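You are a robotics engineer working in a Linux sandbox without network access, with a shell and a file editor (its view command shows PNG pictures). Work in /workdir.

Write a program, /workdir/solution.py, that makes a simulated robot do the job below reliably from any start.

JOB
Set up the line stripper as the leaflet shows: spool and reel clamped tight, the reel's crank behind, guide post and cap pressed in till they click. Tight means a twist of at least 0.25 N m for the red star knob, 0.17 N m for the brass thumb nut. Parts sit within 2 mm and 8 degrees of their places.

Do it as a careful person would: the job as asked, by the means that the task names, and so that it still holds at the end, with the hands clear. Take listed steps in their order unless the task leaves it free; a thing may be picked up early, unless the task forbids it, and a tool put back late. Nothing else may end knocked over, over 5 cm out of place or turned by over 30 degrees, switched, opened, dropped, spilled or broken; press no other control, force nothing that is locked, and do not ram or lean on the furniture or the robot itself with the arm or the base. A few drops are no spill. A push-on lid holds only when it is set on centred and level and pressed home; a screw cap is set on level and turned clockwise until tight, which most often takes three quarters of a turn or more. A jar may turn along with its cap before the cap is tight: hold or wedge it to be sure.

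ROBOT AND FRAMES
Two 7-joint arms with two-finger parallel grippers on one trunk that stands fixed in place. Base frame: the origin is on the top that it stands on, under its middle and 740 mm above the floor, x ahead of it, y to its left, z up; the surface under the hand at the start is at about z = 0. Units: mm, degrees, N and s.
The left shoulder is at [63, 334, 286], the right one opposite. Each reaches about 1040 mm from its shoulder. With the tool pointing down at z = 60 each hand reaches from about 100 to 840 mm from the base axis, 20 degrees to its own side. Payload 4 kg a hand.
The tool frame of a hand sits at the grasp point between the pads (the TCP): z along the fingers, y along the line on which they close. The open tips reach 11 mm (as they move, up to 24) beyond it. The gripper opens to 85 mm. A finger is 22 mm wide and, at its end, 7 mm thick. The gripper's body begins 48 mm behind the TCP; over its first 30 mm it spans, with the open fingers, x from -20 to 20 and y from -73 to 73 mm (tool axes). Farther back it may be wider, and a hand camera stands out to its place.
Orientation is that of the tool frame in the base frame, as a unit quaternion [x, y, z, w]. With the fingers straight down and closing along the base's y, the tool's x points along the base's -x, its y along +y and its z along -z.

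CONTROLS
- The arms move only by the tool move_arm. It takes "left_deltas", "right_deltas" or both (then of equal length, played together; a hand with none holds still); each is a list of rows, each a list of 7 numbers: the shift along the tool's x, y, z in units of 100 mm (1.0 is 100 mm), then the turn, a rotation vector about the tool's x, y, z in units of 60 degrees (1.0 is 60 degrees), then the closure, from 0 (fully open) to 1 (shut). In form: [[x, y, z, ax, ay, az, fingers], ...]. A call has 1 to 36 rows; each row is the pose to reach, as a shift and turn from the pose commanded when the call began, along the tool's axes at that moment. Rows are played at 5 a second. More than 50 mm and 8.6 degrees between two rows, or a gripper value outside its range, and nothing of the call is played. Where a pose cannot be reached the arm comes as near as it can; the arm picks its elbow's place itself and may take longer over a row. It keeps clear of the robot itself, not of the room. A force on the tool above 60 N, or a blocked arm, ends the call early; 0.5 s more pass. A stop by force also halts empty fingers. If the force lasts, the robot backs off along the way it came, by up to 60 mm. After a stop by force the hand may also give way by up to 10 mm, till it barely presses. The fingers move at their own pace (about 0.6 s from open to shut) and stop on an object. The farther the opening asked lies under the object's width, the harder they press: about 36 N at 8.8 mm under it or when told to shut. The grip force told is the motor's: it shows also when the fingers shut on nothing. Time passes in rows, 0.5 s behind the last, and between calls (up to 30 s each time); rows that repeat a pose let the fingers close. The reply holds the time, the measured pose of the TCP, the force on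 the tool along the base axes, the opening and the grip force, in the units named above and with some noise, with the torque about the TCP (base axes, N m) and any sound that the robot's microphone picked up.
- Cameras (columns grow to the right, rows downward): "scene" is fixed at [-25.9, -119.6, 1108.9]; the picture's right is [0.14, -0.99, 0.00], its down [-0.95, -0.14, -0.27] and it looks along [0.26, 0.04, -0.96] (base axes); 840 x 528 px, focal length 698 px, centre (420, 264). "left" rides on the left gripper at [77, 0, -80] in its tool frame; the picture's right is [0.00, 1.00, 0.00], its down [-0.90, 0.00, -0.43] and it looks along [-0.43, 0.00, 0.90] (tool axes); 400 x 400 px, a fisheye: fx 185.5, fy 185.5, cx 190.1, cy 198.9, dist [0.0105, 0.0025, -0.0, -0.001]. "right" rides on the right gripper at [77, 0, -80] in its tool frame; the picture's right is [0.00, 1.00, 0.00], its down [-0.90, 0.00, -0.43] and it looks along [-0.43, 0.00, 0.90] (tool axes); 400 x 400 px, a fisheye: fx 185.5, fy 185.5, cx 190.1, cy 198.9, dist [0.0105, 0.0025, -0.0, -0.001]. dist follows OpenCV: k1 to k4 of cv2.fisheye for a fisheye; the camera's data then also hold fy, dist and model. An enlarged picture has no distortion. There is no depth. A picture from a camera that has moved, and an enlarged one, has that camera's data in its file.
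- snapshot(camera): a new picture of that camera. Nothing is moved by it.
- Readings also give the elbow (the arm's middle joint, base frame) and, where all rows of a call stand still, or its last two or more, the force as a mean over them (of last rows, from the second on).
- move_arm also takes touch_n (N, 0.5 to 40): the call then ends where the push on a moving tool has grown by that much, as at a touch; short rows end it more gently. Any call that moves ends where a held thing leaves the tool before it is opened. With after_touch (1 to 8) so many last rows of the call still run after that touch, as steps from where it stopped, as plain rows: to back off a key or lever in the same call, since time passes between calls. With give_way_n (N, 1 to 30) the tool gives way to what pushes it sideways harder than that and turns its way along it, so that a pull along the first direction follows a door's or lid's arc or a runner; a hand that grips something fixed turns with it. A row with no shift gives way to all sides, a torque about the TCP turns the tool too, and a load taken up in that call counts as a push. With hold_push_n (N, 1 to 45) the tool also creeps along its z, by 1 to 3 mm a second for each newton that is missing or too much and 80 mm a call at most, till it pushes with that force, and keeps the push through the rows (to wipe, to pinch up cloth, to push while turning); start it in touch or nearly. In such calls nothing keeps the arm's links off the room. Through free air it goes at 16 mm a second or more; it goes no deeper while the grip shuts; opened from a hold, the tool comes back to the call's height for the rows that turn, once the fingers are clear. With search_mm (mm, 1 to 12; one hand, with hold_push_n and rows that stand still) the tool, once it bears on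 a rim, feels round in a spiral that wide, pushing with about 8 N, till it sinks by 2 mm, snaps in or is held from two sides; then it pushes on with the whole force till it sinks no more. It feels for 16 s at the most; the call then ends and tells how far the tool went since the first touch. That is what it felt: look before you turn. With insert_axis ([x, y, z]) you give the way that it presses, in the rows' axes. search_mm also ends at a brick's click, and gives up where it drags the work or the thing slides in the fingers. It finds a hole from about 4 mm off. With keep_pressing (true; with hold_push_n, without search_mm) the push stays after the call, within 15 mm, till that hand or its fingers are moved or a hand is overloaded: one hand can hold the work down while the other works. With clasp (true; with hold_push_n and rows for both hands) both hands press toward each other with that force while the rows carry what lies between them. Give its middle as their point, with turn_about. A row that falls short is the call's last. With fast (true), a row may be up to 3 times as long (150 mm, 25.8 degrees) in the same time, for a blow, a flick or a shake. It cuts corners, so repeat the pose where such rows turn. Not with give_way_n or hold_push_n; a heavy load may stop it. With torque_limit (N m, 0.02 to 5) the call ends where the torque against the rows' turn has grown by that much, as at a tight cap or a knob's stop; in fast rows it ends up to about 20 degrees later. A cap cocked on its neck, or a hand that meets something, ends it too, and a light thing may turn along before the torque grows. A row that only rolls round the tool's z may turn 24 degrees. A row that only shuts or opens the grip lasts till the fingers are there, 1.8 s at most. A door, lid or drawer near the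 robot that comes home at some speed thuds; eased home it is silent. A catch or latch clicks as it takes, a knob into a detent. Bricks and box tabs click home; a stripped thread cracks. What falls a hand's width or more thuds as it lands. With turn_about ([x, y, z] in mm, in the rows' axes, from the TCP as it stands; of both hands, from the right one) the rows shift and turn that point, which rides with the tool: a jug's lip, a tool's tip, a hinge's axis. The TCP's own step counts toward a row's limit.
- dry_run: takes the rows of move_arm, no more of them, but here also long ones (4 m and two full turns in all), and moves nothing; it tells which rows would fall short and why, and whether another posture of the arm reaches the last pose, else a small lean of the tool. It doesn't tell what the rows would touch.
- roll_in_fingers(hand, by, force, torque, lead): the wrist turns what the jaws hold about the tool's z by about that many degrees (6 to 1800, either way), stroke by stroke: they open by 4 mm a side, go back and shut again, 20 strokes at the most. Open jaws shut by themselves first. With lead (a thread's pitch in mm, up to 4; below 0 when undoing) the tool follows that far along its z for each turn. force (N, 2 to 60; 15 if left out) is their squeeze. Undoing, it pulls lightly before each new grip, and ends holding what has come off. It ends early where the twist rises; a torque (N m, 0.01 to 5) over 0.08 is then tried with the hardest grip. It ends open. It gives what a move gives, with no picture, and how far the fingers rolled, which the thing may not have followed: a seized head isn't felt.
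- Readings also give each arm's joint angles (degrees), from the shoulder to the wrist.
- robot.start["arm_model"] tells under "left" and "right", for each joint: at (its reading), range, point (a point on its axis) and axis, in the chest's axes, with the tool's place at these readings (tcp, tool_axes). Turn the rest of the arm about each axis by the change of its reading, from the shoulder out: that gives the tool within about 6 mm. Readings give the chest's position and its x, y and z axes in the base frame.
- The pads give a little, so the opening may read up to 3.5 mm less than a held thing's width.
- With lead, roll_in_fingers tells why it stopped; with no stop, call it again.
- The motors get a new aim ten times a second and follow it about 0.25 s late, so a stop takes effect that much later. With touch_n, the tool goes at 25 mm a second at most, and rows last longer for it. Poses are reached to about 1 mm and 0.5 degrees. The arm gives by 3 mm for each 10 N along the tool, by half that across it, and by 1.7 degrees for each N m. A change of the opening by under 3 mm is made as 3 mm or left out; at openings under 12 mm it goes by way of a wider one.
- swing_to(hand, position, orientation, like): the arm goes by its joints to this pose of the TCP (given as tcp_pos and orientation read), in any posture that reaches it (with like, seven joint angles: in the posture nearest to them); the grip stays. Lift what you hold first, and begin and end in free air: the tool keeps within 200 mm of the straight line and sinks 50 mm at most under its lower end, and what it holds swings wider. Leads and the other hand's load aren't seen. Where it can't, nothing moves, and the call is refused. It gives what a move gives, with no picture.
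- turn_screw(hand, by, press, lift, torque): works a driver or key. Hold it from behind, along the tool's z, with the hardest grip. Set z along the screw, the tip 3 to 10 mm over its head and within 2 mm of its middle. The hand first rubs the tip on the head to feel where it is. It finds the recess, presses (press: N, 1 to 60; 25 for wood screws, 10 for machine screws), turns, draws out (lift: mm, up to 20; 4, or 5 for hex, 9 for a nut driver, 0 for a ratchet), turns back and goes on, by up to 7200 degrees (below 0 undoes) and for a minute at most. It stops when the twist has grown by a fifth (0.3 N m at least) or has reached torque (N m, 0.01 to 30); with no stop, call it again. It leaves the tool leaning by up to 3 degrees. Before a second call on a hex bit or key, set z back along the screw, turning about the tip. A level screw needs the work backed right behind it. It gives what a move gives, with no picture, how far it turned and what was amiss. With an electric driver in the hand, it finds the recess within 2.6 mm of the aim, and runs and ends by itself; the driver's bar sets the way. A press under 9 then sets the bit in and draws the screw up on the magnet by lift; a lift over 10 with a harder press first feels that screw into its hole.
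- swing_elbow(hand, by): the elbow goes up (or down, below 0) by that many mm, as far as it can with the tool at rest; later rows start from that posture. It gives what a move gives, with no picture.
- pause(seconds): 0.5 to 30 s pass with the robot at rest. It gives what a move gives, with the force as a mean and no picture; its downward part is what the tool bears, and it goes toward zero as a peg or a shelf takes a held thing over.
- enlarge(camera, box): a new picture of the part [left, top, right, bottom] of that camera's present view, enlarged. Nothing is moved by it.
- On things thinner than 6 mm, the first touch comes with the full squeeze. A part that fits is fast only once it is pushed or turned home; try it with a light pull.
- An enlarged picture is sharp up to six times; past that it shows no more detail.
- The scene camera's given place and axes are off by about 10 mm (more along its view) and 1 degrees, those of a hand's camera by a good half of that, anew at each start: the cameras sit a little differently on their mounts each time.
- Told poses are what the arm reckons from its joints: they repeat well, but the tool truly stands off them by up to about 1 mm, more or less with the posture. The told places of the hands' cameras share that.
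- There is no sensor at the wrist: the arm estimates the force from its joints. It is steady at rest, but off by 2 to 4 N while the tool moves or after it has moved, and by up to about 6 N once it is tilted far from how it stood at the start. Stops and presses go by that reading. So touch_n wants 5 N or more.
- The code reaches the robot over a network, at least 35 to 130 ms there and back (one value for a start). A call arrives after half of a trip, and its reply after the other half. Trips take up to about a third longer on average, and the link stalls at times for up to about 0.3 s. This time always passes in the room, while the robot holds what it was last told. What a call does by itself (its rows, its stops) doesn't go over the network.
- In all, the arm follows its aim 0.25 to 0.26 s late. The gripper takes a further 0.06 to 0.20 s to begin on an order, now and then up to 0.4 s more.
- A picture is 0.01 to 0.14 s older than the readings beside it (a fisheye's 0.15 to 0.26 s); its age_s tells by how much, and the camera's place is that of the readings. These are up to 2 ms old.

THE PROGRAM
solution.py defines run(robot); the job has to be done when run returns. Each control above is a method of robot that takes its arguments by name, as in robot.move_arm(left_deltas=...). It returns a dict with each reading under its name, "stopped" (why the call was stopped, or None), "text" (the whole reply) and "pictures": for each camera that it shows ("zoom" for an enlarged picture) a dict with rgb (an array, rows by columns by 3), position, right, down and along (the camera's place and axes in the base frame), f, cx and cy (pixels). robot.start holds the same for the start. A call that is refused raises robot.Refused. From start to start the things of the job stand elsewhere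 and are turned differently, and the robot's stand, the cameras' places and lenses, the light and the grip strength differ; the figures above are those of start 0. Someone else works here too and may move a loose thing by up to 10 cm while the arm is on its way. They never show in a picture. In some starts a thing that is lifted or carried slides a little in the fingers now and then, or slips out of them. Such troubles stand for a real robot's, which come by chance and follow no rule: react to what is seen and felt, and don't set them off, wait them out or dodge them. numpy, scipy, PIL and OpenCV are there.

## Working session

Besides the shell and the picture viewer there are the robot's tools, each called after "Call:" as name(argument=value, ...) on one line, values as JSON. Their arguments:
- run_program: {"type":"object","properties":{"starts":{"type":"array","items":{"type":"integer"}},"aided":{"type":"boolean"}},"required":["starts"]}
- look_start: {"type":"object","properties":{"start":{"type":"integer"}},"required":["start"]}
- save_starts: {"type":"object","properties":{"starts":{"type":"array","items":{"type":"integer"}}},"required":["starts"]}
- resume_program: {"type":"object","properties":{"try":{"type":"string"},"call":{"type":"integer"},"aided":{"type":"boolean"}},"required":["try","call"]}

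Start 0 reads:
clock: 0.0
left_tcp_pos: [364.5, 92.0, 393.0]
left_orientation: [0.0, 1.0, 0.0, 0.0]
left_contact_force: [0.0, 0.0, 0.0]
left_torque: [0.0, 0.0, 0.0]
left_width: 85.3
left_gripper_force: 0.0
left_joint angles: [34.5, 10.0, -4.2, 79.6, 0.7, 90.3, 141.4]
left_elbow: [123.1, 292.9, 700.0]
right_tcp_pos: [463.7, -283.0, 341.5]
right_orientation: [-0.001, 1.0, 0.001, 0.001]
right_contact_force: [0.0, 0.0, 0.0]
right_torque: [0.0, 0.0, 0.0]
right_width: 85.3
right_gripper_force: 0.0
right_joint angles: [-40.1, 30.1, -77.0, 83.6, 29.2, 89.0, 144.7]
right_elbow: [211.0, -470.0, 653.1]
chest position: [-0.1, 0.1, 285.6]
chest axes: [[1.0, 0.0004, 0.0], [-0.0004, 1.0, 0.0], [0.0, 0.0, 1.0]]
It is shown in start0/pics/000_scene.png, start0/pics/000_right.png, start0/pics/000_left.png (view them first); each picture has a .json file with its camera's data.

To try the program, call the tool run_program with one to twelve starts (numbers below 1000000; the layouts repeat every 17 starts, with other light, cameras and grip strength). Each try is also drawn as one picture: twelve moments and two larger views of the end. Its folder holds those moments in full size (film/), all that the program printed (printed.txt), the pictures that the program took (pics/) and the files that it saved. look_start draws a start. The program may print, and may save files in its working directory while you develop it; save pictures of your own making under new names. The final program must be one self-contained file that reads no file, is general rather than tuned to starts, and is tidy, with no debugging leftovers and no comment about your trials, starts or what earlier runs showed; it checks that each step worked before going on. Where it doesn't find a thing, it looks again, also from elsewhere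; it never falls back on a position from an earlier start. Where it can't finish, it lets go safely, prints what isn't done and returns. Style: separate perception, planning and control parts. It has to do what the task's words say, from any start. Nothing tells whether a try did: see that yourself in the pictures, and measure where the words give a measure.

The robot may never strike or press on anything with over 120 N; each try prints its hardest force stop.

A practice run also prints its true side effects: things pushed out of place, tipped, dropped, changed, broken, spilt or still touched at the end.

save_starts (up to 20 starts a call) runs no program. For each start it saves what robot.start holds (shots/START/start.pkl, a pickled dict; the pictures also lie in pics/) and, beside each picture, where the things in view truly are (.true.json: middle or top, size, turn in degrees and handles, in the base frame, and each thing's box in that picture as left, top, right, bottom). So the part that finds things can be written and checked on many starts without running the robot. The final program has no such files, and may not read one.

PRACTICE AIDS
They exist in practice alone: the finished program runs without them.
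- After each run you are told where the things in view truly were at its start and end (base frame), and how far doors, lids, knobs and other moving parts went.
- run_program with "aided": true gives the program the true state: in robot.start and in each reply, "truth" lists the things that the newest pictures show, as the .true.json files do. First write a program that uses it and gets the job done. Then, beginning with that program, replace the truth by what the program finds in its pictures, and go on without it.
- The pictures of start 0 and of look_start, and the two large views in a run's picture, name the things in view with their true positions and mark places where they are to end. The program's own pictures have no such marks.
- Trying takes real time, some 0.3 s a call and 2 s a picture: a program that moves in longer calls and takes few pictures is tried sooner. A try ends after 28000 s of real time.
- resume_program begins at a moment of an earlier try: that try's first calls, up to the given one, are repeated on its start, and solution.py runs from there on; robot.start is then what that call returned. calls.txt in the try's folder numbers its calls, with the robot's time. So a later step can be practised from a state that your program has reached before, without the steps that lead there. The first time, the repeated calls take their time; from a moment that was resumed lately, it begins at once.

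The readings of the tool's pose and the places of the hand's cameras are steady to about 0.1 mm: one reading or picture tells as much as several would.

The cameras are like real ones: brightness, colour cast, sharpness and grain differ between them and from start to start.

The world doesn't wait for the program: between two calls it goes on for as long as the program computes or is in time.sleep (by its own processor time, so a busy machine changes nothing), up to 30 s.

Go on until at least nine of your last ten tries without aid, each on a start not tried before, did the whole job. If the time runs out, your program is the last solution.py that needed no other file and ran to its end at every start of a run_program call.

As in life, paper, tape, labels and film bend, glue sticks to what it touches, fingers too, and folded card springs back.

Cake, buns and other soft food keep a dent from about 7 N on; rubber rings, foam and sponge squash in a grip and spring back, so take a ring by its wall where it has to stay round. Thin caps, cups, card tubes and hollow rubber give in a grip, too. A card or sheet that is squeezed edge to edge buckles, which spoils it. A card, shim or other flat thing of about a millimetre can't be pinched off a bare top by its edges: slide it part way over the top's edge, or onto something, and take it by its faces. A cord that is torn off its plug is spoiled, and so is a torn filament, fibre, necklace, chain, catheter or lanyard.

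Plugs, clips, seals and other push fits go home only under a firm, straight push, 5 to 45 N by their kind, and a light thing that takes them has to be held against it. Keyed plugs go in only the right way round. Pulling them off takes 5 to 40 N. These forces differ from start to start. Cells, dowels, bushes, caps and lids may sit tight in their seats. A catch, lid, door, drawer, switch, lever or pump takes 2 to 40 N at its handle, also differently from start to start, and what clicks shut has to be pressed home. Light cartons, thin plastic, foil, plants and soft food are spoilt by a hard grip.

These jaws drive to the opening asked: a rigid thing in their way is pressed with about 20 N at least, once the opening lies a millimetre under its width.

```bash
cd /workdir; ls -laR . | head -50; cat start0/pics/*.json
```

```text
.:
total 16
drwxr-xr-x  4 agent agent 4096 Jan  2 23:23 .
drwxr-xr-x 22 root  root  4096 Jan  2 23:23 ..
drwxr-xr-x  2 agent agent 4096 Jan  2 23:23 pics
drwxr-xr-x  3 agent agent 4096 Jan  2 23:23 start0

./pics:
total 8
drwxr-xr-x 2 agent agent 4096 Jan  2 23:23 .
drwxr-xr-x 4 agent agent 4096 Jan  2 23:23 ..

./start0:
total 12
drwxr-xr-x 3 agent agent 4096 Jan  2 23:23 .
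drwxr-xr-x 4 agent agent 4096 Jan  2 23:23 ..
drwxr-xr-x 2 agent agent 4096 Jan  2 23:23 pics

./start0/pics:
total 1116
drwxr-xr-x 2 agent agent   4096 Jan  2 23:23 .
drwxr-xr-x 3 agent agent   4096 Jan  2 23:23 ..
-rw-r--r-- 1 agent agent    266 Jan  1  1970 000_left.json
-rw-r--r-- 1 agent agent 275850 Jan  1  1970 000_left.png
-rw-r--r-- 1 agent agent    263 Jan  1  1970 000_right.json
-rw-r--r-- 1 agent agent 229737 Jan  1  1970 000_right.png
-rw-r--r-- 1 agent agent    197 Jan  1  1970 000_scene.json
-rw-r--r-- 1 agent agent 609846 Jan  1  1970 000_scene.png
{"position": [288.5, 90.4, 473.0], "right": [0.0017, 1.0, -0.0007], "down": [0.9025, -0.0012, 0.4307], "along": [0.4307, -0.0014, -0.9025], "f": 185.5, "cx": 190.1, "cy": 198.9, "fy": 185.5, "dist": [0.0105, 0.0025, -0.0, -0.001], "model": "fisheye", "age_s": 0.244}{"position": [387.5, -282.0, 421.0], "right": [-0.0, 1.0, 0.0011], "down": [0.9023, -0.0004, 0.4312], "along": [0.4312, 0.001, -0.9023], "f": 185.5, "cx": 190.1, "cy": 198.9, "fy": 185.5, "dist": [0.0105, 0.0025, -0.0, -0.001], "model": "fisheye", "age_s": 0.249}{"position": [-25.9, -119.6, 1108.9], "right": [0.1428, -0.9897, 0.0], "down": [-0.9542, -0.1377, -0.2657], "along": [0.2629, 0.0379, -0.9641], "f": 698.2, "cx": 420.0, "cy": 264.0, "age_s": 0.113}
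```

View /workdir/start0/pics/000_scene.png

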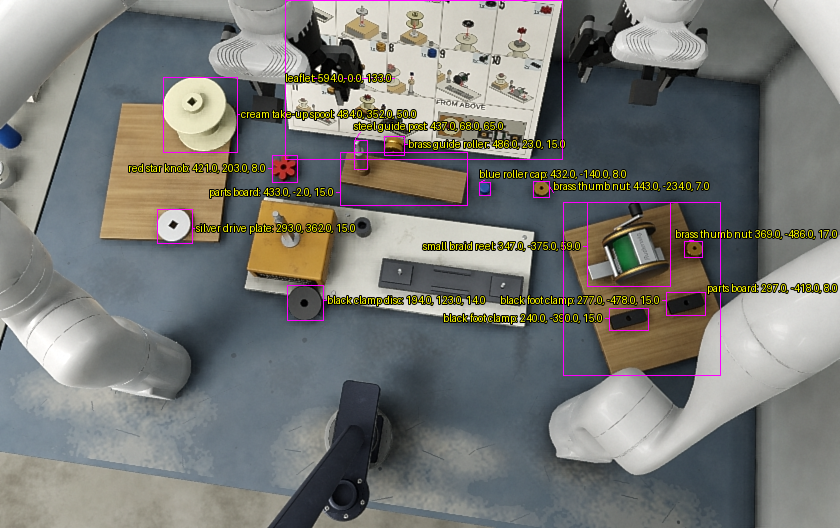

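View /workdir/start0/pics/000_right.png

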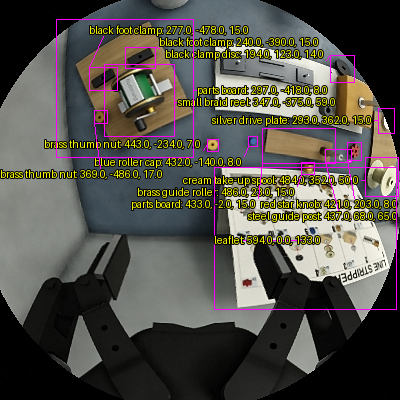

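View /workdir/start0/pics/000_left.png

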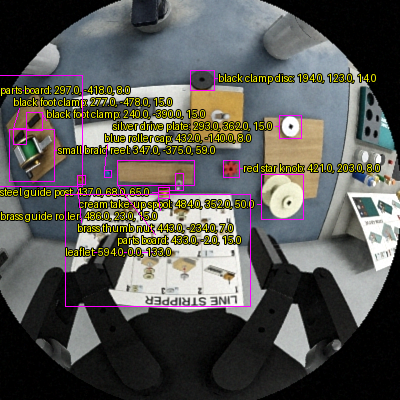

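Call:
save_starts(starts=[0,1,2,3,4,5,6,7,8,9,10,11,12,13,14,15,16])

```text
shots/0: start.pkl, pics/000_scene.true.json, pics/000_right.true.json, pics/000_left.true.json
shots/1: start.pkl, pics/000_scene.true.json, pics/000_right.true.json, pics/000_left.true.json
shots/2: start.pkl, pics/000_scene.true.json, pics/000_right.true.json, pics/000_left.true.json
shots/3: start.pkl, pics/000_scene.true.json, pics/000_right.true.json, pics/000_left.true.json
shots/4: start.pkl, pics/000_scene.true.json, pics/000_right.true.json, pics/000_left.true.json
shots/5: start.pkl, pics/000_scene.true.json, pics/000_right.true.json, pics/000_left.true.json
shots/6: start.pkl, pics/000_scene.true.json, pics/000_right.true.json, pics/000_left.true.json
shots/7: start.pkl, pics/000_scene.true.json, pics/000_right.true.json, pics/000_left.true.json
shots/8: start.pkl, pics/000_scene.true.json, pics/000_right.true.json, pics/000_left.true.json
shots/9: start.pkl, pics/000_scene.true.json, pics/000_right.true.json, pics/000_left.true.json
shots/10: start.pkl, pics/000_scene.true.json, pics/000_right.true.json, pics/000_left.true.json
shots/11: start.pkl, pics/000_scene.true.json, pics/000_right.true.json, pics/000_left.true.json
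shots/12: start.pkl, pics/000_scene.true.json, pics/000_right.true.json, pics/000_left.true.json
shots/13: start.pkl, pics/000_scene.true.json, pics/000_right.true.json, pics/000_left.true.json
shots/14: start.pkl, pics/000_scene.true.json, pics/000_right.true.json, pics/000_left.true.json
shots/15: start.pkl, pics/000_scene.true.json, pics/000_right.true.json, pics/000_left.true.json
shots/16: start.pkl, pics/000_scene.true.json, pics/000_right.true.json, pics/000_left.true.json
```

```bash
cd /workdir; nproc; free -g; python3 -c "import cv2, scipy, numpy, sys; print(cv2.__version__, scipy.__version__, numpy.__version__, sys.version)"; pip list 2>/dev/null
```

```text
2
               total        used        free      shared  buff/cache   available
Mem:               3           0           3           0           0           3
Swap:              0           0           0
4.12.0 1.16.1 2.3.5 3.13.15 (main, Aug  5 2026, 12:25:43) [GCC 15.3.0]
```

```bash
cd /workdir; ls shots/0 shots/0/pics; cat shots/0/pics/000_scene.true.json; echo; python3 -c "
import pickle
d=pickle.load(open('shots/0/start.pkl','rb'))
for k,v in d.items():
    if k=='pictures':
        for c,p in v.items(): print(c,{a:(b if a!='rgb' else b.shape) for a,b in p.items()})
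    else: print(k,v)
"
```

```text
shots/0:
pics
start.pkl

shots/0/pics:
000_left.json
000_left.png
000_left.true.json
000_right.json
000_right.png
000_right.true.json
000_scene.json
000_scene.png
000_scene.true.json
{"time_s": 0.0, "things": [{"name": "silver drive plate", "centre": [293.0, 362.0, 15.0], "size": [56.0, 56.0, 10.0], "yaw": 67.0, "tilt": 0, "foot_top_z": [10.0, 20.0], "box": [157, 209, 192, 243]}, {"name": "cream take-up spool", "centre": [484.0, 352.0, 50.0], "size": [104.0, 104.0, 80.0], "yaw": 150.0, "tilt": 0, "foot_top_z": [10.0, 90.0], "box": [163, 77, 237, 152]}, {"name": "black clamp disc", "centre": [194.0, 123.0, 14.0], "size": [56.0, 56.0, 10.0], "yaw": -134.0, "tilt": 19, "foot_top_z": [-4.0, 31.0], "box": [287, 285, 323, 320]}, {"name": "brass guide roller", "centre": [486.0, 23.0, 15.0], "size": [30.0, 30.0, 20.0], "yaw": -91.0, "tilt": 90, "foot_top_z": [-6.0, 36.0], "box": [384, 136, 404, 155]}, {"name": "small braid reel", "centre": [347.0, -375.0, 59.0], "size": [124.0, 112.0, 98.0], "yaw": -67.0, "tilt": 0, "foot_top_z": [10.0, 108.0], "box": [587, 202, 670, 286]}, {"name": "black foot clamp", "centre": [240.0, -390.0, 15.0], "size": [56.0, 22.0, 10.0], "yaw": -67.0, "tilt": 0, "foot_top_z": [10.0, 20.0], "box": [609, 308, 648, 330]}, {"name": "black foot clamp", "centre": [277.0, -478.0, 15.0], "size": [56.0, 22.0, 10.0], "yaw": -67.0, "tilt": 0, "foot_top_z": [10.0, 20.0], "box": [666, 292, 705, 315]}, {"name": "red star knob", "centre": [421.0, 203.0, 8.0], "size": [44.0, 40.0, 16.0], "yaw": 5.0, "tilt": 0, "foot_top_z": [0.0, 16.0], "box": [272, 155, 297, 182]}, {"name": "steel guide post", "centre": [437.0, 68.0, 65.0], "size": [16.0, 16.0, 105.0], "yaw": -93.0, "tilt": 0, "foot_top_z": [12.0, 117.0], "box": [354, 140, 367, 169]},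 {"name": "blue roller cap", "centre": [432.0, -140.0, 8.0], "size": [18.0, 18.0, 15.0], "yaw": -44.0, "tilt": 0, "foot_top_z": [0.0, 15.0], "box": [479, 182, 490, 195]}, {"name": "brass thumb nut", "centre": [443.0, -234.0, 7.0], "size": [25.0, 25.0, 14.0], "yaw": 128.0, "tilt": 0, "foot_top_z": [0.0, 14.0], "box": [533, 181, 549, 197]}, {"name": "brass thumb nut", "centre": [369.0, -486.0, 17.0], "size": [25.0, 25.0, 14.0], "yaw": 43.0, "tilt": 0, "foot_top_z": [10.0, 24.0], "box": [684, 241, 702, 257]}, {"name": "leaflet", "centre": [594.0, 0.0, 133.0], "size": [420.0, 193.0, 265.0], "yaw": -90.0, "tilt": 0, "foot_top_z": [0.0, 265.0], "box": [285, 0, 562, 159]}, {"name": "parts board", "centre": [297.0, -418.0, 8.0], "size": [200.0, 250.0, 16.0], "yaw": -67.0, "tilt": 0, "foot_top_z": [0.0, 16.0], "box": [563, 202, 720, 375]}, {"name": "parts board", "centre": [433.0, -2.0, 15.0], "size": [210.0, 56.0, 30.0], "yaw": -93.0, "tilt": 0, "foot_top_z": [0.0, 30.0], "box": [340, 152, 467, 205]}]}
stopped None
text clock: 0.0
left_tcp_pos: [364.5, 92.0, 393.0]
left_orientation: [0.0, 1.0, 0.0, 0.0]
left_contact_force: [0.0, 0.0, 0.0]
left_torque: [0.0, 0.0, 0.0]
left_width: 85.3
left_gripper_force: 0.0
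left_joint angles: [34.5, 10.0, -4.2, 79.6, 0.7, 90.3, 141.4]
left_elbow: [123.1, 292.9, 700.0]
right_tcp_pos: [463.7, -283.0, 341.5]
right_orientation: [-0.001, 1.0, 0.001, 0.001]
right_contact_force: [0.0, 0.0, 0.0]
right_torque: [0.0, 0.0, 0.0]
right_width: 85.3
right_gripper_force: 0.0
right_joint angles: [-40.1, 30.1, -77.0, 83.6, 29.2, 89.0, 144.7]
right_elbow: [211.0, -470.0, 653.1]
chest position: [-0.1, 0.1, 285.6]
chest axes: [[1.0, 0.0004, 0.0], [-0.0004, 1.0, 0.0], [0.0, 0.0, 1.0]]
clock 0.0
left_tcp_pos [364.5, 92.0, 393.0]
left_orientation [0.0, 1.0, 0.0, 0.0]
left_contact_force [0.0, 0.0, 0.0]
left_torque [0.0, 0.0, 0.0]
left_width 85.3
left_gripper_force 0.0
left_joint angles [34.5, 10.0, -4.2, 79.6, 0.7, 90.3, 141.4]
left_elbow [123.1, 292.9, 700.0]
right_tcp_pos [463.7, -283.0, 341.5]
right_orientation [-0.001, 1.0, 0.001, 0.001]
right_contact_force [0.0, 0.0, 0.0]
right_torque [0.0, 0.0, 0.0]
right_width 85.3
right_gripper_force 0.0
right_joint angles [-40.1, 30.1, -77.0, 83.6, 29.2, 89.0, 144.7]
right_elbow [211.0, -470.0, 653.1]
chest position [-0.1, 0.1, 285.6]
chest axes [[1.0, 0.0004, 0.0], [-0.0004, 1.0, 0.0], [0.0, 0.0, 1.0]]
scene {'position': array([ -25.9, -119.6, 1108.9]), 'right': array([ 0.1428, -0.9897,  0.    ]), 'down': array([-0.9542, -0.1377, -0.2657]), 'along': array([ 0.2629,  0.0379, -0.9641]), 'f': 698.2, 'cx': 420.0, 'cy': 264.0, 'age_s': 0.113, 'rgb': (528, 840, 3)}
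right {'position': array([ 387.5, -282. ,  421. ]), 'right': array([-0.    ,  1.    ,  0.0011]), 'down': array([ 9.023e-01, -4.000e-04,  4.312e-01]), 'along': array([ 0.4312,  0.001 , -0.9023]), 'f': 185.5, 'cx': 190.1, 'cy': 198.9, 'fy': 185.5, 'dist': array([ 0.0105,  0.0025, -0.    , -0.001 ]), 'model': 'fisheye', 'age_s': 0.249, 'rgb': (400, 400, 3)}
left {'position': array([288.5,  90.4, 473. ]), 'right': array([ 1.7e-03,  1.0e+00, -7.0e-04]), 'down': array([ 0.9025, -0.0012,  0.4307]), 'along': array([ 0.4307, -0.0014, -0.9025]), 'f': 185.5, 'cx': 190.1, 'cy': 198.9, 'fy': 185.5, 'dist': array([ 0.0105,  0.0025, -0.    , -0.001 ]), 'model': 'fisheye', 'age_s': 0.244, 'rgb': (400, 400, 3)}
arm_model {'left': {'at': [34.47, 10.03, -4.2, 79.62, 0.72, 90.33, 141.42], 'range': [[-175.0, 175.0], [-126.0, 126.0], [-175.0, 175.0], [2.0, 145.0], [-175.0, 175.0], [-117.0, 117.0], [-175.0, 175.0]], 'point': [[60.0, 330.0, -128.3], [63.0, 334.4, 0.0], [96.8, 319.0, 207.2], [123.1, 293.2, 414.5], [282.0, 158.2, 415.9], [364.6, 92.0, 416.6], [364.6, 91.7, 249.2]], 'axis': [[0.0, 0.0, -1.0], [0.566, 0.8244, 0.0], [0.1435, -0.0985, 0.9847], [0.624, 0.7814, -0.0128], [0.7814, -0.6239, 0.0066], [0.624, 0.7815, -0.0002], [0.0005, -0.0006, -1.0]], 'slides': [False, False, False, False, False, False, False], 'tcp': [364.7, 91.7, 107.1], 'tool_axes': [[-1.0, 0.0004, -0.0005], [0.0004, 1.0, -0.0006], [0.0005, -0.0006, -1.0]]}, 'right': {'at': [-40.14, 30.11, -76.99, 83.6, 29.24, 89.01, 144.66], 'range': [[-175.0, 175.0], [-126.0, 126.0], [-175.0, 175.0], [2.0, 145.0], [-175.0, 175.0], [-117.0, 117.0], [-175.0, 175.0]], 'point': [[60.0, -330.0, -128.3], [56.5, -334.1, 0.0], [133.1, -407.0, 182.0], [210.6, -470.5, 367.1], [377.3, -345.2, 367.0], [463.5, -283.6, 365.3], [463.6, -283.3, 197.8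]], 'axis': [[0.0, 0.0, 1.0], [0.6446, 0.7645, 0.0], [-0.3835, 0.3234, -0.8651], [-0.4992, 0.7155, 0.4887], [-0.8149, -0.5794, 0.0158], [-0.5794, 0.815, 0.0003], [-0.001, -0.0011, 1.0]], 'slides': [False, False, False, False, False, False, False], 'tcp': [463.7, -283.2, 55.8], 'tool_axes': [[-1.0, -0.0012, -0.001], [-0.0012, 1.0, 0.0011], [0.001, 0.0011, -1.0]]}}
```

```bash
cd /workdir; mkdir -p tmp; python3 -c "
import cv2,numpy as np
ims=[cv2.imread(f'shots/{i}/pics/000_scene.png') for i in range(17)]
for k in range(4):
    g=ims[k*4:k*4+4]
    cv2.imwrite(f'tmp/m{k}.png',np.vstack([np.hstack(g[:2]),np.hstack(g[2:])]))
"
```

```text
(no output)
```

View /workdir/tmp/m0.png

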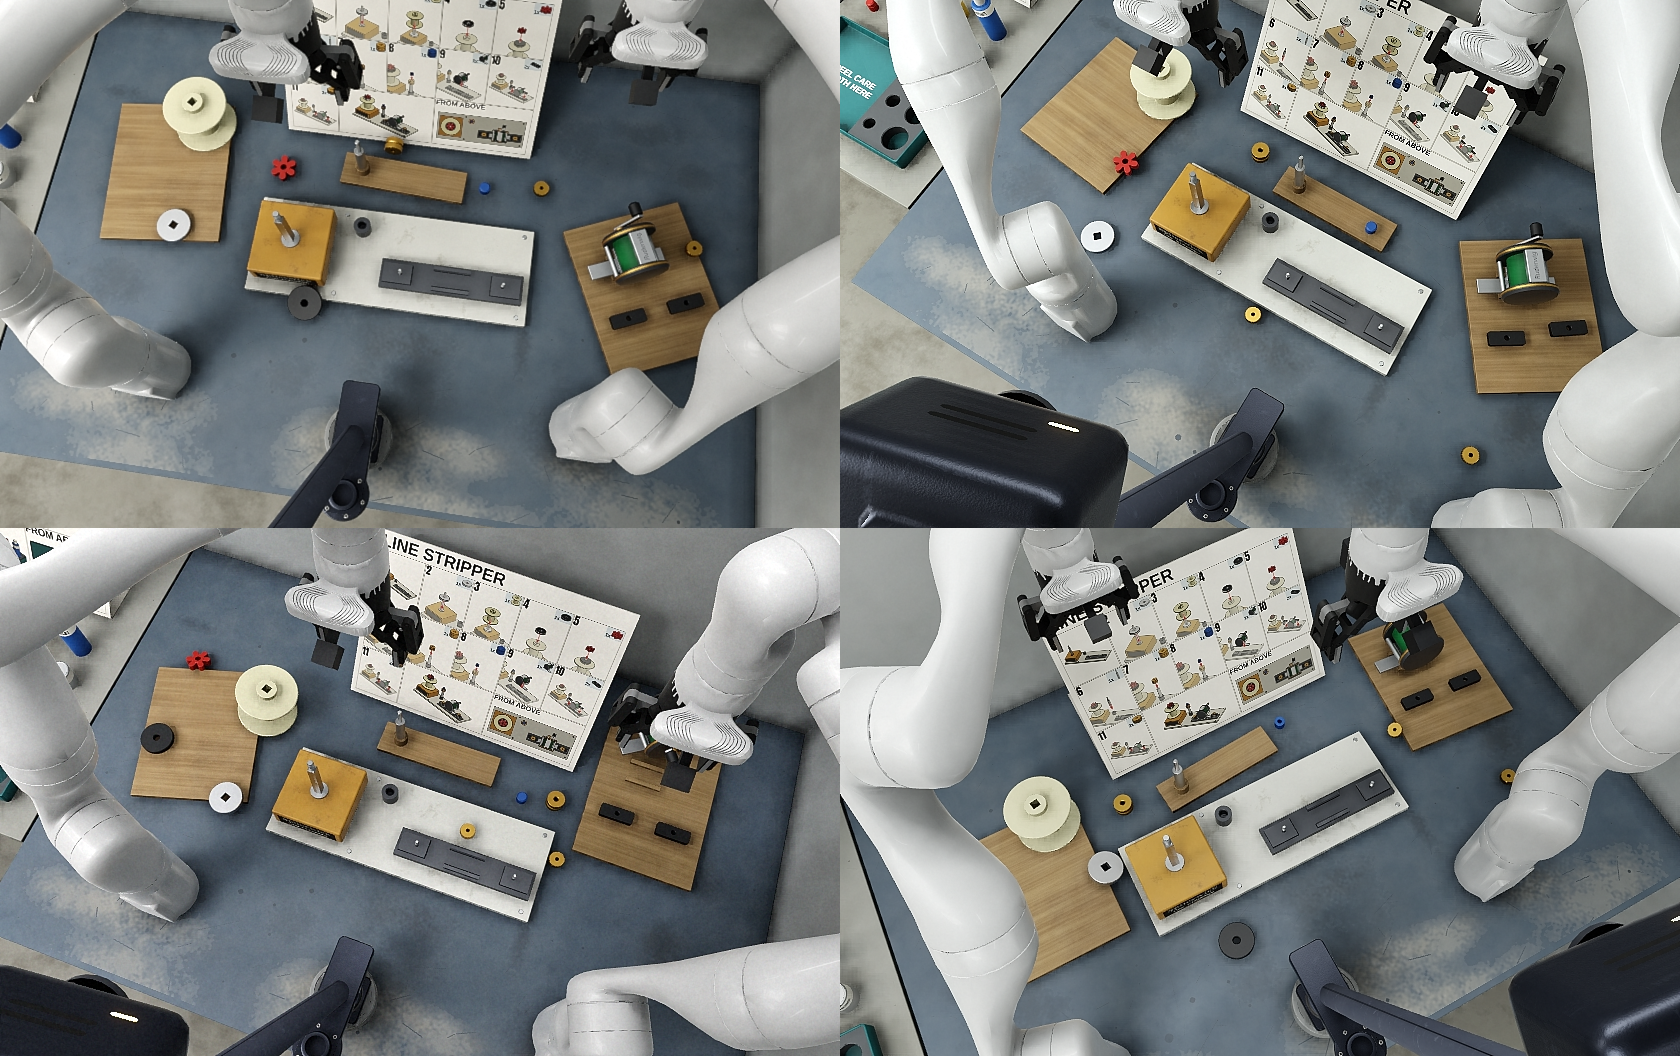

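View /workdir/tmp/m1.png

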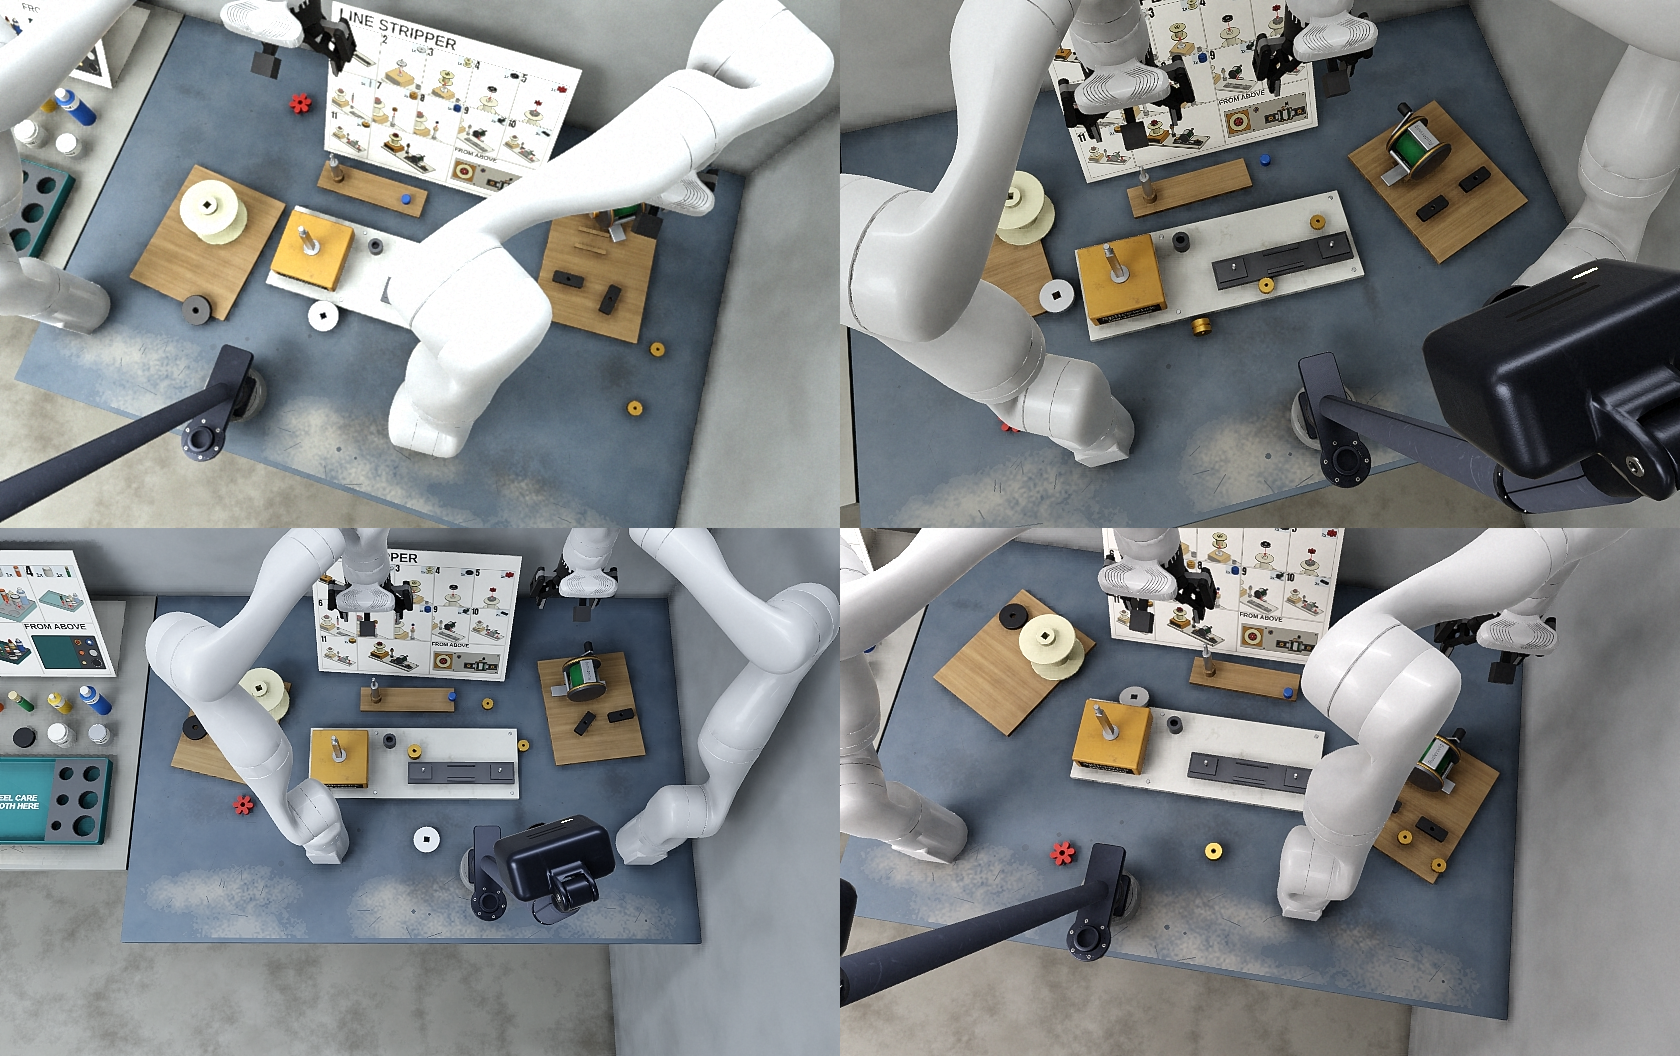

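View /workdir/tmp/m2.png

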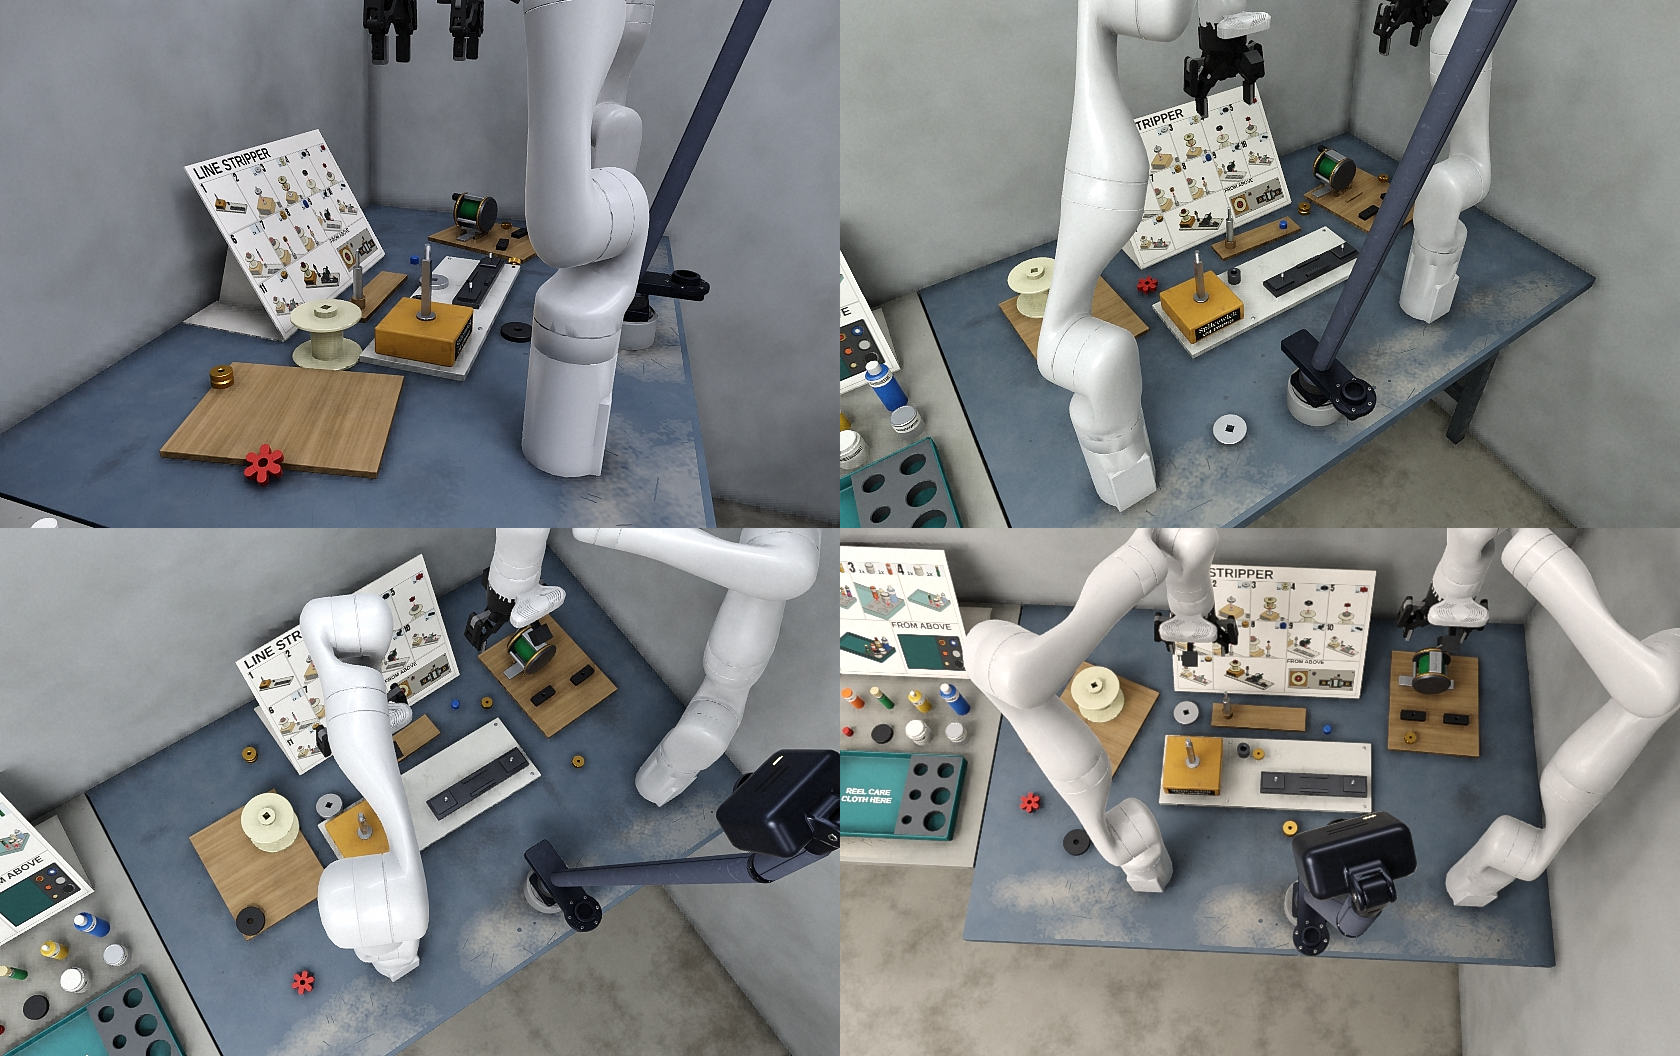

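View /workdir/tmp/m3.png

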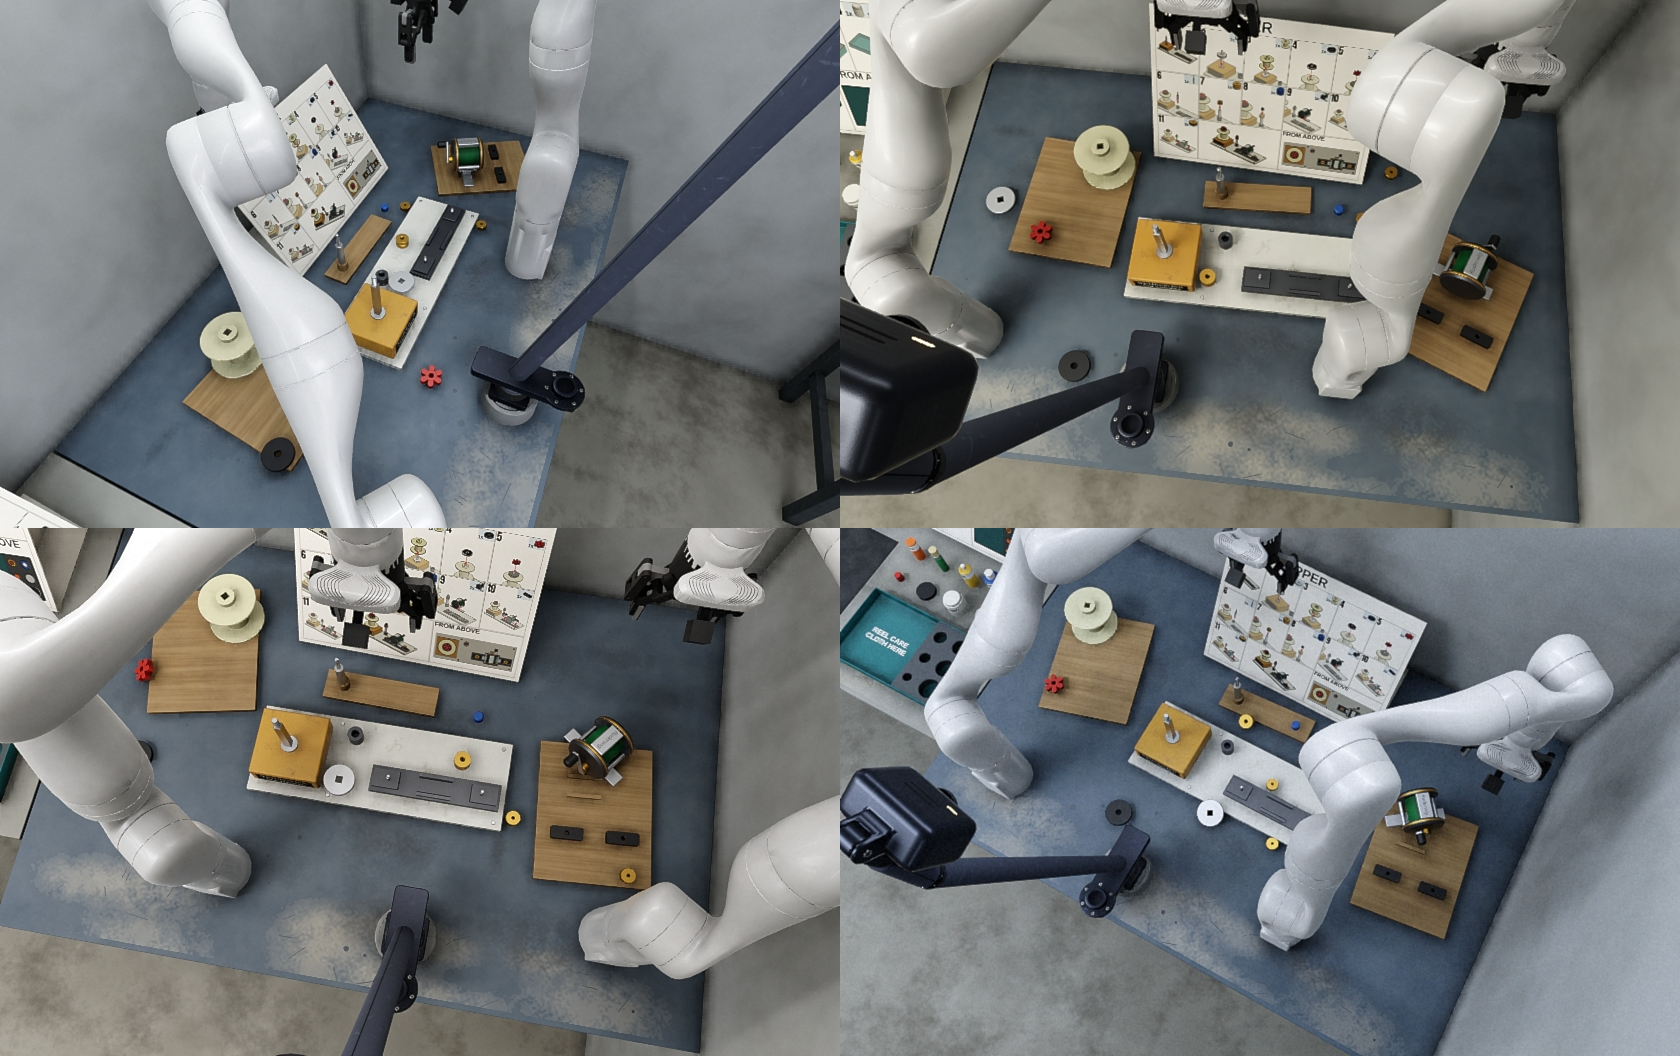

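```bash
cd /workdir; python3 -c "
import json,glob,pickle
from collections import defaultdict
T=defaultdict(list)
for i in range(17):
    seen=set()
    for f in glob.glob(f'shots/{i}/pics/*.true.json'):
        for t in json.load(open(f))['things']:
            k=(t['name'],tuple(t.get('centre',t.get('top',[]))))
            if k in seen: continue
            seen.add(k)
            T[t['name']].append((i,t))
for n,l in T.items():
    print(n, set(tuple(t['size']) for i,t in l))
    print('  ',' | '.join('%d:%d,%d,%d y%d t%d'%(i,*t['centre'],t['yaw'],t.get('tilt',0)) for i,t in l))
"
```

```text
silver drive plate {(56.0, 56.0, 10.0)}
   0:293,362,15 y67 t0 | 1:170,388,5 y-46 t0 | 2:232,308,15 y-18 t0 | 3:343,205,14 y-77 t18 | 4:179,-99,11 y127 t13 | 5:290,364,15 y-168 t0 | 6:65,119,5 y83 t0 | 7:376,39,14 y-83 t19 | 8:342,-70,17 y-172 t0 | 9:35,154,5 y-140 t0 | 10:386,283,12 y36 t14 | 11:423,284,5 y-161 t0 | 12:289,-160,17 y-13 t0 | 13:323,351,5 y-158 t0 | 14:246,164,17 y89 t0 | 15:189,-87,13 y-152 t16 | 16:231,477,5 y-134 t0
cream take-up spool {(104.0, 104.0, 80.0)}
   0:484,352,50 y150 t0 | 1:455,438,50 y-2 t0 | 2:412,307,48 y-13 t9 | 3:460,256,50 y101 t0 | 4:295,153,50 y-22 t0 | 5:446,398,50 y-99 t0 | 6:374,477,50 y-154 t0 | 7:442,207,50 y-27 t0 | 8:417,223,40 y81 t0 | 9:505,296,50 y-108 t0 | 10:408,403,50 y9 t0 | 11:440,476,50 y30 t0 | 12:507,120,50 y178 t0 | 13:417,152,50 y12 t0 | 14:528,421,50 y-128 t0 | 15:452,364,50 y110 t0 | 16:365,186,47 y-15 t8
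black clamp disc {(56.0, 56.0, 10.0)}
   0:194,123,14 y-134 t19 | 1:78,506,5 y41 t0 | 2:292,468,15 y-21 t0 | 3:144,73,5 y148 t0 | 4:118,126,15 y-137 t21 | 5:357,539,15 y-156 t0 | 6:312,627,15 y-66 t0 | 7:513,313,15 y121 t0 | 8:160,56,5 y-153 t0 | 9:300,303,15 y-108 t22 | 10:263,534,15 y-147 t0 | 11:111,491,5 y-110 t0 | 12:328,255,15 y77 t0 | 13:18,141,5 y-75 t0 | 14:232,537,5 y-5 t0 | 15:99,84,5 y-94 t0 | 16:196,367,15 y-11 t0
brass guide roller {(30.0, 30.0, 20.0)}
   0:486,23,15 y-91 t90 | 1:440,234,10 y68 t0 | 2:418,-214,10 y42 t0 | 3:431,136,10 y65 t0 | 4:180,-299,15 y91 t90 | 5:182,150,15 y90 t90 | 6:256,146,22 y11 t0 | 7:106,-162,10 y-177 t0 | 8:507,355,20 y107 t0 | 9:450,-334,10 y170 t0 | 10:578,367,10 y39 t0 | 11:160,43,10 y-94 t0 | 12:335,-266,22 y34 t0 | 13:203,-76,22 y-160 t0 | 14:316,-45,22 y124 t0 | 15:405,-55,16 y175 t26 | 16:265,-32,22 y96 t0
small braid reel {(124.0, 112.0, 98.0)}
   0:347,-375,59 y-67 t0 | 1:453,-232,59 y-58 t0 | 2:568,-356,59 y123 t0 | 3:472,-436,59 y-94 t0 | 4:527,-537,59 y34 t0 | 5:398,-265,59 y-69 t0 | 6:427,-220,59 y-83 t0 | 7:330,-526,59 y-115 t0 | 8:362,-406,59 y-107 t0 | 9:497,-448,59 y-87 t0 | 10:459,-263,59 y-86 t0 | 11:539,-258,59 y-93 t0 | 12:306,-559,59 y-61 t0 | 13:270,-550,59 y-112 t0 | 14:351,-262,59 y51 t0 | 15:369,-478,59 y126 t0 | 16:460,-419,59 y121 t0
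black foot clamp {(56.0, 22.0, 10.0)}
   0:240,-390,15 y-67 t0 | 0:277,-478,15 y-67 t0 | 1:350,-263,15 y-58 t0 | 1:413,-339,15 y125 t0 | 2:429,-317,15 y-91 t0 | 2:428,-413,15 y-91 t0 | 3:369,-401,15 y-94 t0 | 3:362,-497,15 y-94 t0 | 4:382,-511,15 y-88 t0 | 4:369,-594,15 y-10 t0 | 5:290,-277,15 y-69 t0 | 5:324,-366,15 y-69 t0 | 6:326,-230,15 y143 t0 | 6:346,-312,15 y103 t0 | 7:247,-456,15 y-115 t0 | 7:206,-543,15 y-115 t0 | 8:265,-341,15 y-88 t0 | 8:241,-439,15 y-107 t0 | 9:343,-447,15 y-82 t0 | 9:351,-524,15 y-16 t0 | 10:353,-241,15 y-86 t0 | 10:347,-345,15 y-85 t0 | 11:436,-225,15 y-93 t0 | 11:431,-320,15 y-93 t0 | 12:200,-584,15 y-61 t0 | 12:246,-669,15 y-61 t0 | 13:183,-485,15 y-112 t0 | 13:147,-574,15 y-112 t0 | 14:220,-242,15 y-86 t0 | 14:226,-338,15 y-86 t0 | 15:248,-468,15 y-83 t0 | 15:260,-563,15 y-83 t0 | 16:309,-381,15 y77 t0 | 16:315,-462,15 y-92 t0
red star knob {(44.0, 40.0, 16.0)}
   0:421,203,8 y5 t0 | 1:303,419,18 y167 t0 | 2:457,471,10 y47 t14 | 3:277,462,8 y27 t0 | 4:571,92,8 y-62 t0 | 5:113,459,8 y-110 t0 | 6:138,512,8 y87 t0 | 7:62,103,8 y171 t0 | 8:361,483,13 y50 t27 | 9:424,105,8 y21 t0 | 10:106,506,8 y-163 t0 | 11:193,601,8 y-117 t0 | 12:146,18,8 y-72 t0 | 13:260,252,18 y125 t0 | 14:393,563,15 y160 t33 | 15:279,358,18 y-82 t0 | 16:276,349,18 y-2 t0
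steel guide post {(16.0, 16.0, 105.0)}
   0:437,68,65 y-93 t0 | 1:415,145,65 y-91 t0 | 2:435,70,65 y-90 t0 | 3:412,37,65 y-85 t0 | 4:444,-34,65 y-90 t0 | 5:430,184,65 y-87 t0 | 6:385,232,65 y-90 t0 | 7:455,-93,65 y-92 t0 | 8:435,70,65 y-90 t0 | 9:432,-107,65 y-93 t0 | 10:417,172,65 y-86 t0 | 11:421,191,65 y-91 t0 | 12:428,-152,65 y-93 t0 | 13:381,-79,65 y-88 t0 | 14:428,194,65 y-91 t0 | 15:443,-13,65 y-87 t0 | 16:396,44,65 y-99 t0
blue roller cap {(18.0, 18.0, 15.0)}
   0:432,-140,8 y-44 t0 | 1:408,4,18 y-71 t0 | 2:406,-160,8 y-58 t0 | 3:445,-167,8 y130 t180 | 4:439,-174,18 y-70 t0 | 5:454,-26,8 y-131 t0 | 6:388,62,18 y101 t0 | 7:431,-250,18 y-172 t0 | 8:424,-195,8 y85 t0 | 9:421,-247,18 y-73 t0 | 10:442,-70,8 y-151 t0 | 11:397,-34,8 y116 t0 | 12:427,-362,8 y-32 t0 | 13:374,-310,8 y-157 t0 | 14:409,-61,8 y-162 t0 | 15:446,-154,18 y-66 t0 | 16:370,-94,18 y-79 t0
brass thumb nut {(25.0, 25.0, 14.0)}
   0:443,-234,7 y128 t0 | 0:369,-486,17 y43 t0 | 1:184,96,7 y-94 t0 | 1:162,-291,7 y-96 t0 | 2:320,-245,7 y-13 t0 | 2:313,-93,19 y-124 t0 | 3:337,-337,9 y-27 t25 | 3:173,-457,7 y144 t0 | 4:191,-683,7 y-13 t0 | 4:306,-699,7 y72 t0 | 5:222,33,19 y-87 t0 | 5:310,-79,19 y-156 t0 | 6:373,-17,7 y-43 t0 | 6:275,-93,7 y104 t0 | 7:141,-558,17 y-108 t0 | 7:182,-495,17 y-130 t0 | 8:283,-477,17 y11 t0 | 8:220,-240,11 y-68 t52 | 9:175,-433,7 y139 t0 | 9:430,-580,17 y153 t0 | 10:187,-214,7 y89 t0 | 10:407,-129,7 y156 t0 | 11:323,117,19 y38 t0 | 11:378,-216,17 y111 t0 | 12:188,-397,7 y171 t0 | 12:382,-385,7 y-61 t0 | 13:465,-408,7 y140 t0 | 13:359,-357,7 y-129 t0 | 14:163,-351,17 y46 t0 | 14:231,-148,7 y-89 t0 | 15:192,-232,7 y-155 t0 | 15:302,-173,19 y99 t0 | 16:112,-477,7 y56 t0 | 16:184,-295,7 y82 t0
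leaflet {(420.0, 193.0, 265.0)}
   0:594,0,133 y-90 t0 | 1:594,100,133 y-90 t0 | 2:588,-22,133 y-93 t0 | 3:585,-75,133 y-89 t0 | 4:591,-195,133 y-90 t0 | 5:590,78,133 y-88 t0 | 6:538,148,133 y-93 t0 | 7:598,-97,133 y-90 t0 | 8:594,0,133 y-90 t0 | 9:586,-117,133 y-88 t0 | 10:587,94,133 y-88 t0 | 11:575,105,133 y-90 t0 | 12:591,-300,133 y-92 t0 | 13:542,-146,133 y-92 t0 | 14:594,84,133 y-92 t0 | 15:599,-101,133 y-91 t0 | 16:544,-50,133 y-90 t0
parts board {(210.0, 56.0, 30.0), (200.0, 250.0, 10.0), (200.0, 250.0, 16.0)}
   0:297,-418,8 y-67 t0 | 0:433,-2,15 y-93 t0 | 1:413,75,15 y-91 t0 | 1:377,507,5 y-98 t0 | 1:410,-282,8 y-58 t0 | 2:435,0,15 y-90 t0 | 2:470,-366,8 y-91 t0 | 3:419,-33,15 y-85 t0 | 3:360,310,5 y-90 t0 | 4:426,-557,8 y-88 t0 | 4:443,-104,15 y-90 t0 | 5:434,114,15 y-87 t0 | 5:347,-306,8 y-69 t0 | 6:384,162,15 y-90 t0 | 6:368,-247,8 y-83 t0 | 7:265,-517,8 y-115 t0 | 7:453,-162,15 y-92 t0 | 8:435,0,15 y-90 t0 | 9:391,-488,8 y-82 t0 | 9:428,-177,15 y-93 t0 | 10:398,-287,8 y-86 t0 | 10:422,102,15 y-86 t0 | 11:420,121,15 y-91 t0 | 11:475,-275,8 y-93 t0 | 11:391,487,5 y-112 t0 | 12:424,-222,15 y-93 t0 | 12:410,157,5 y-96 t0 | 12:260,-606,8 y-61 t0 | 13:384,-149,15 y-88 t0 | 13:204,-545,8 y-112 t0 | 14:265,-287,8 y-86 t0 | 14:426,124,15 y-91 t0 | 15:446,-83,15 y-87 t0 | 15:296,-510,8 y-83 t0 | 16:385,-25,15 y-99 t0 | 16:310,310,5 y-90 t0 | 16:359,-416,8 y-92 t0
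```

```bash
cd /workdir; cat > solution.py <<'EOF'
import numpy as np
def run(robot):
    r=robot.swing_to(hand='left',position=[330,520,400],orientation=[0,1,0,0])
    print(r['text'])
    r=robot.snapshot(camera='scene')
    print(r['text'])
    for b in ([350,0,650,250],[370,10,510,110],[490,50,640,160],[350,80,490,180],[460,110,620,250],[345,120,490,220]):
        r=robot.enlarge(camera='scene',box=b)
        p=r['pictures']['zoom']
        print({k:(v if k!='rgb' else v.shape) for k,v in p.items()})
    print(r['text'], r.keys())
EOF
```

```text
(no output)
```

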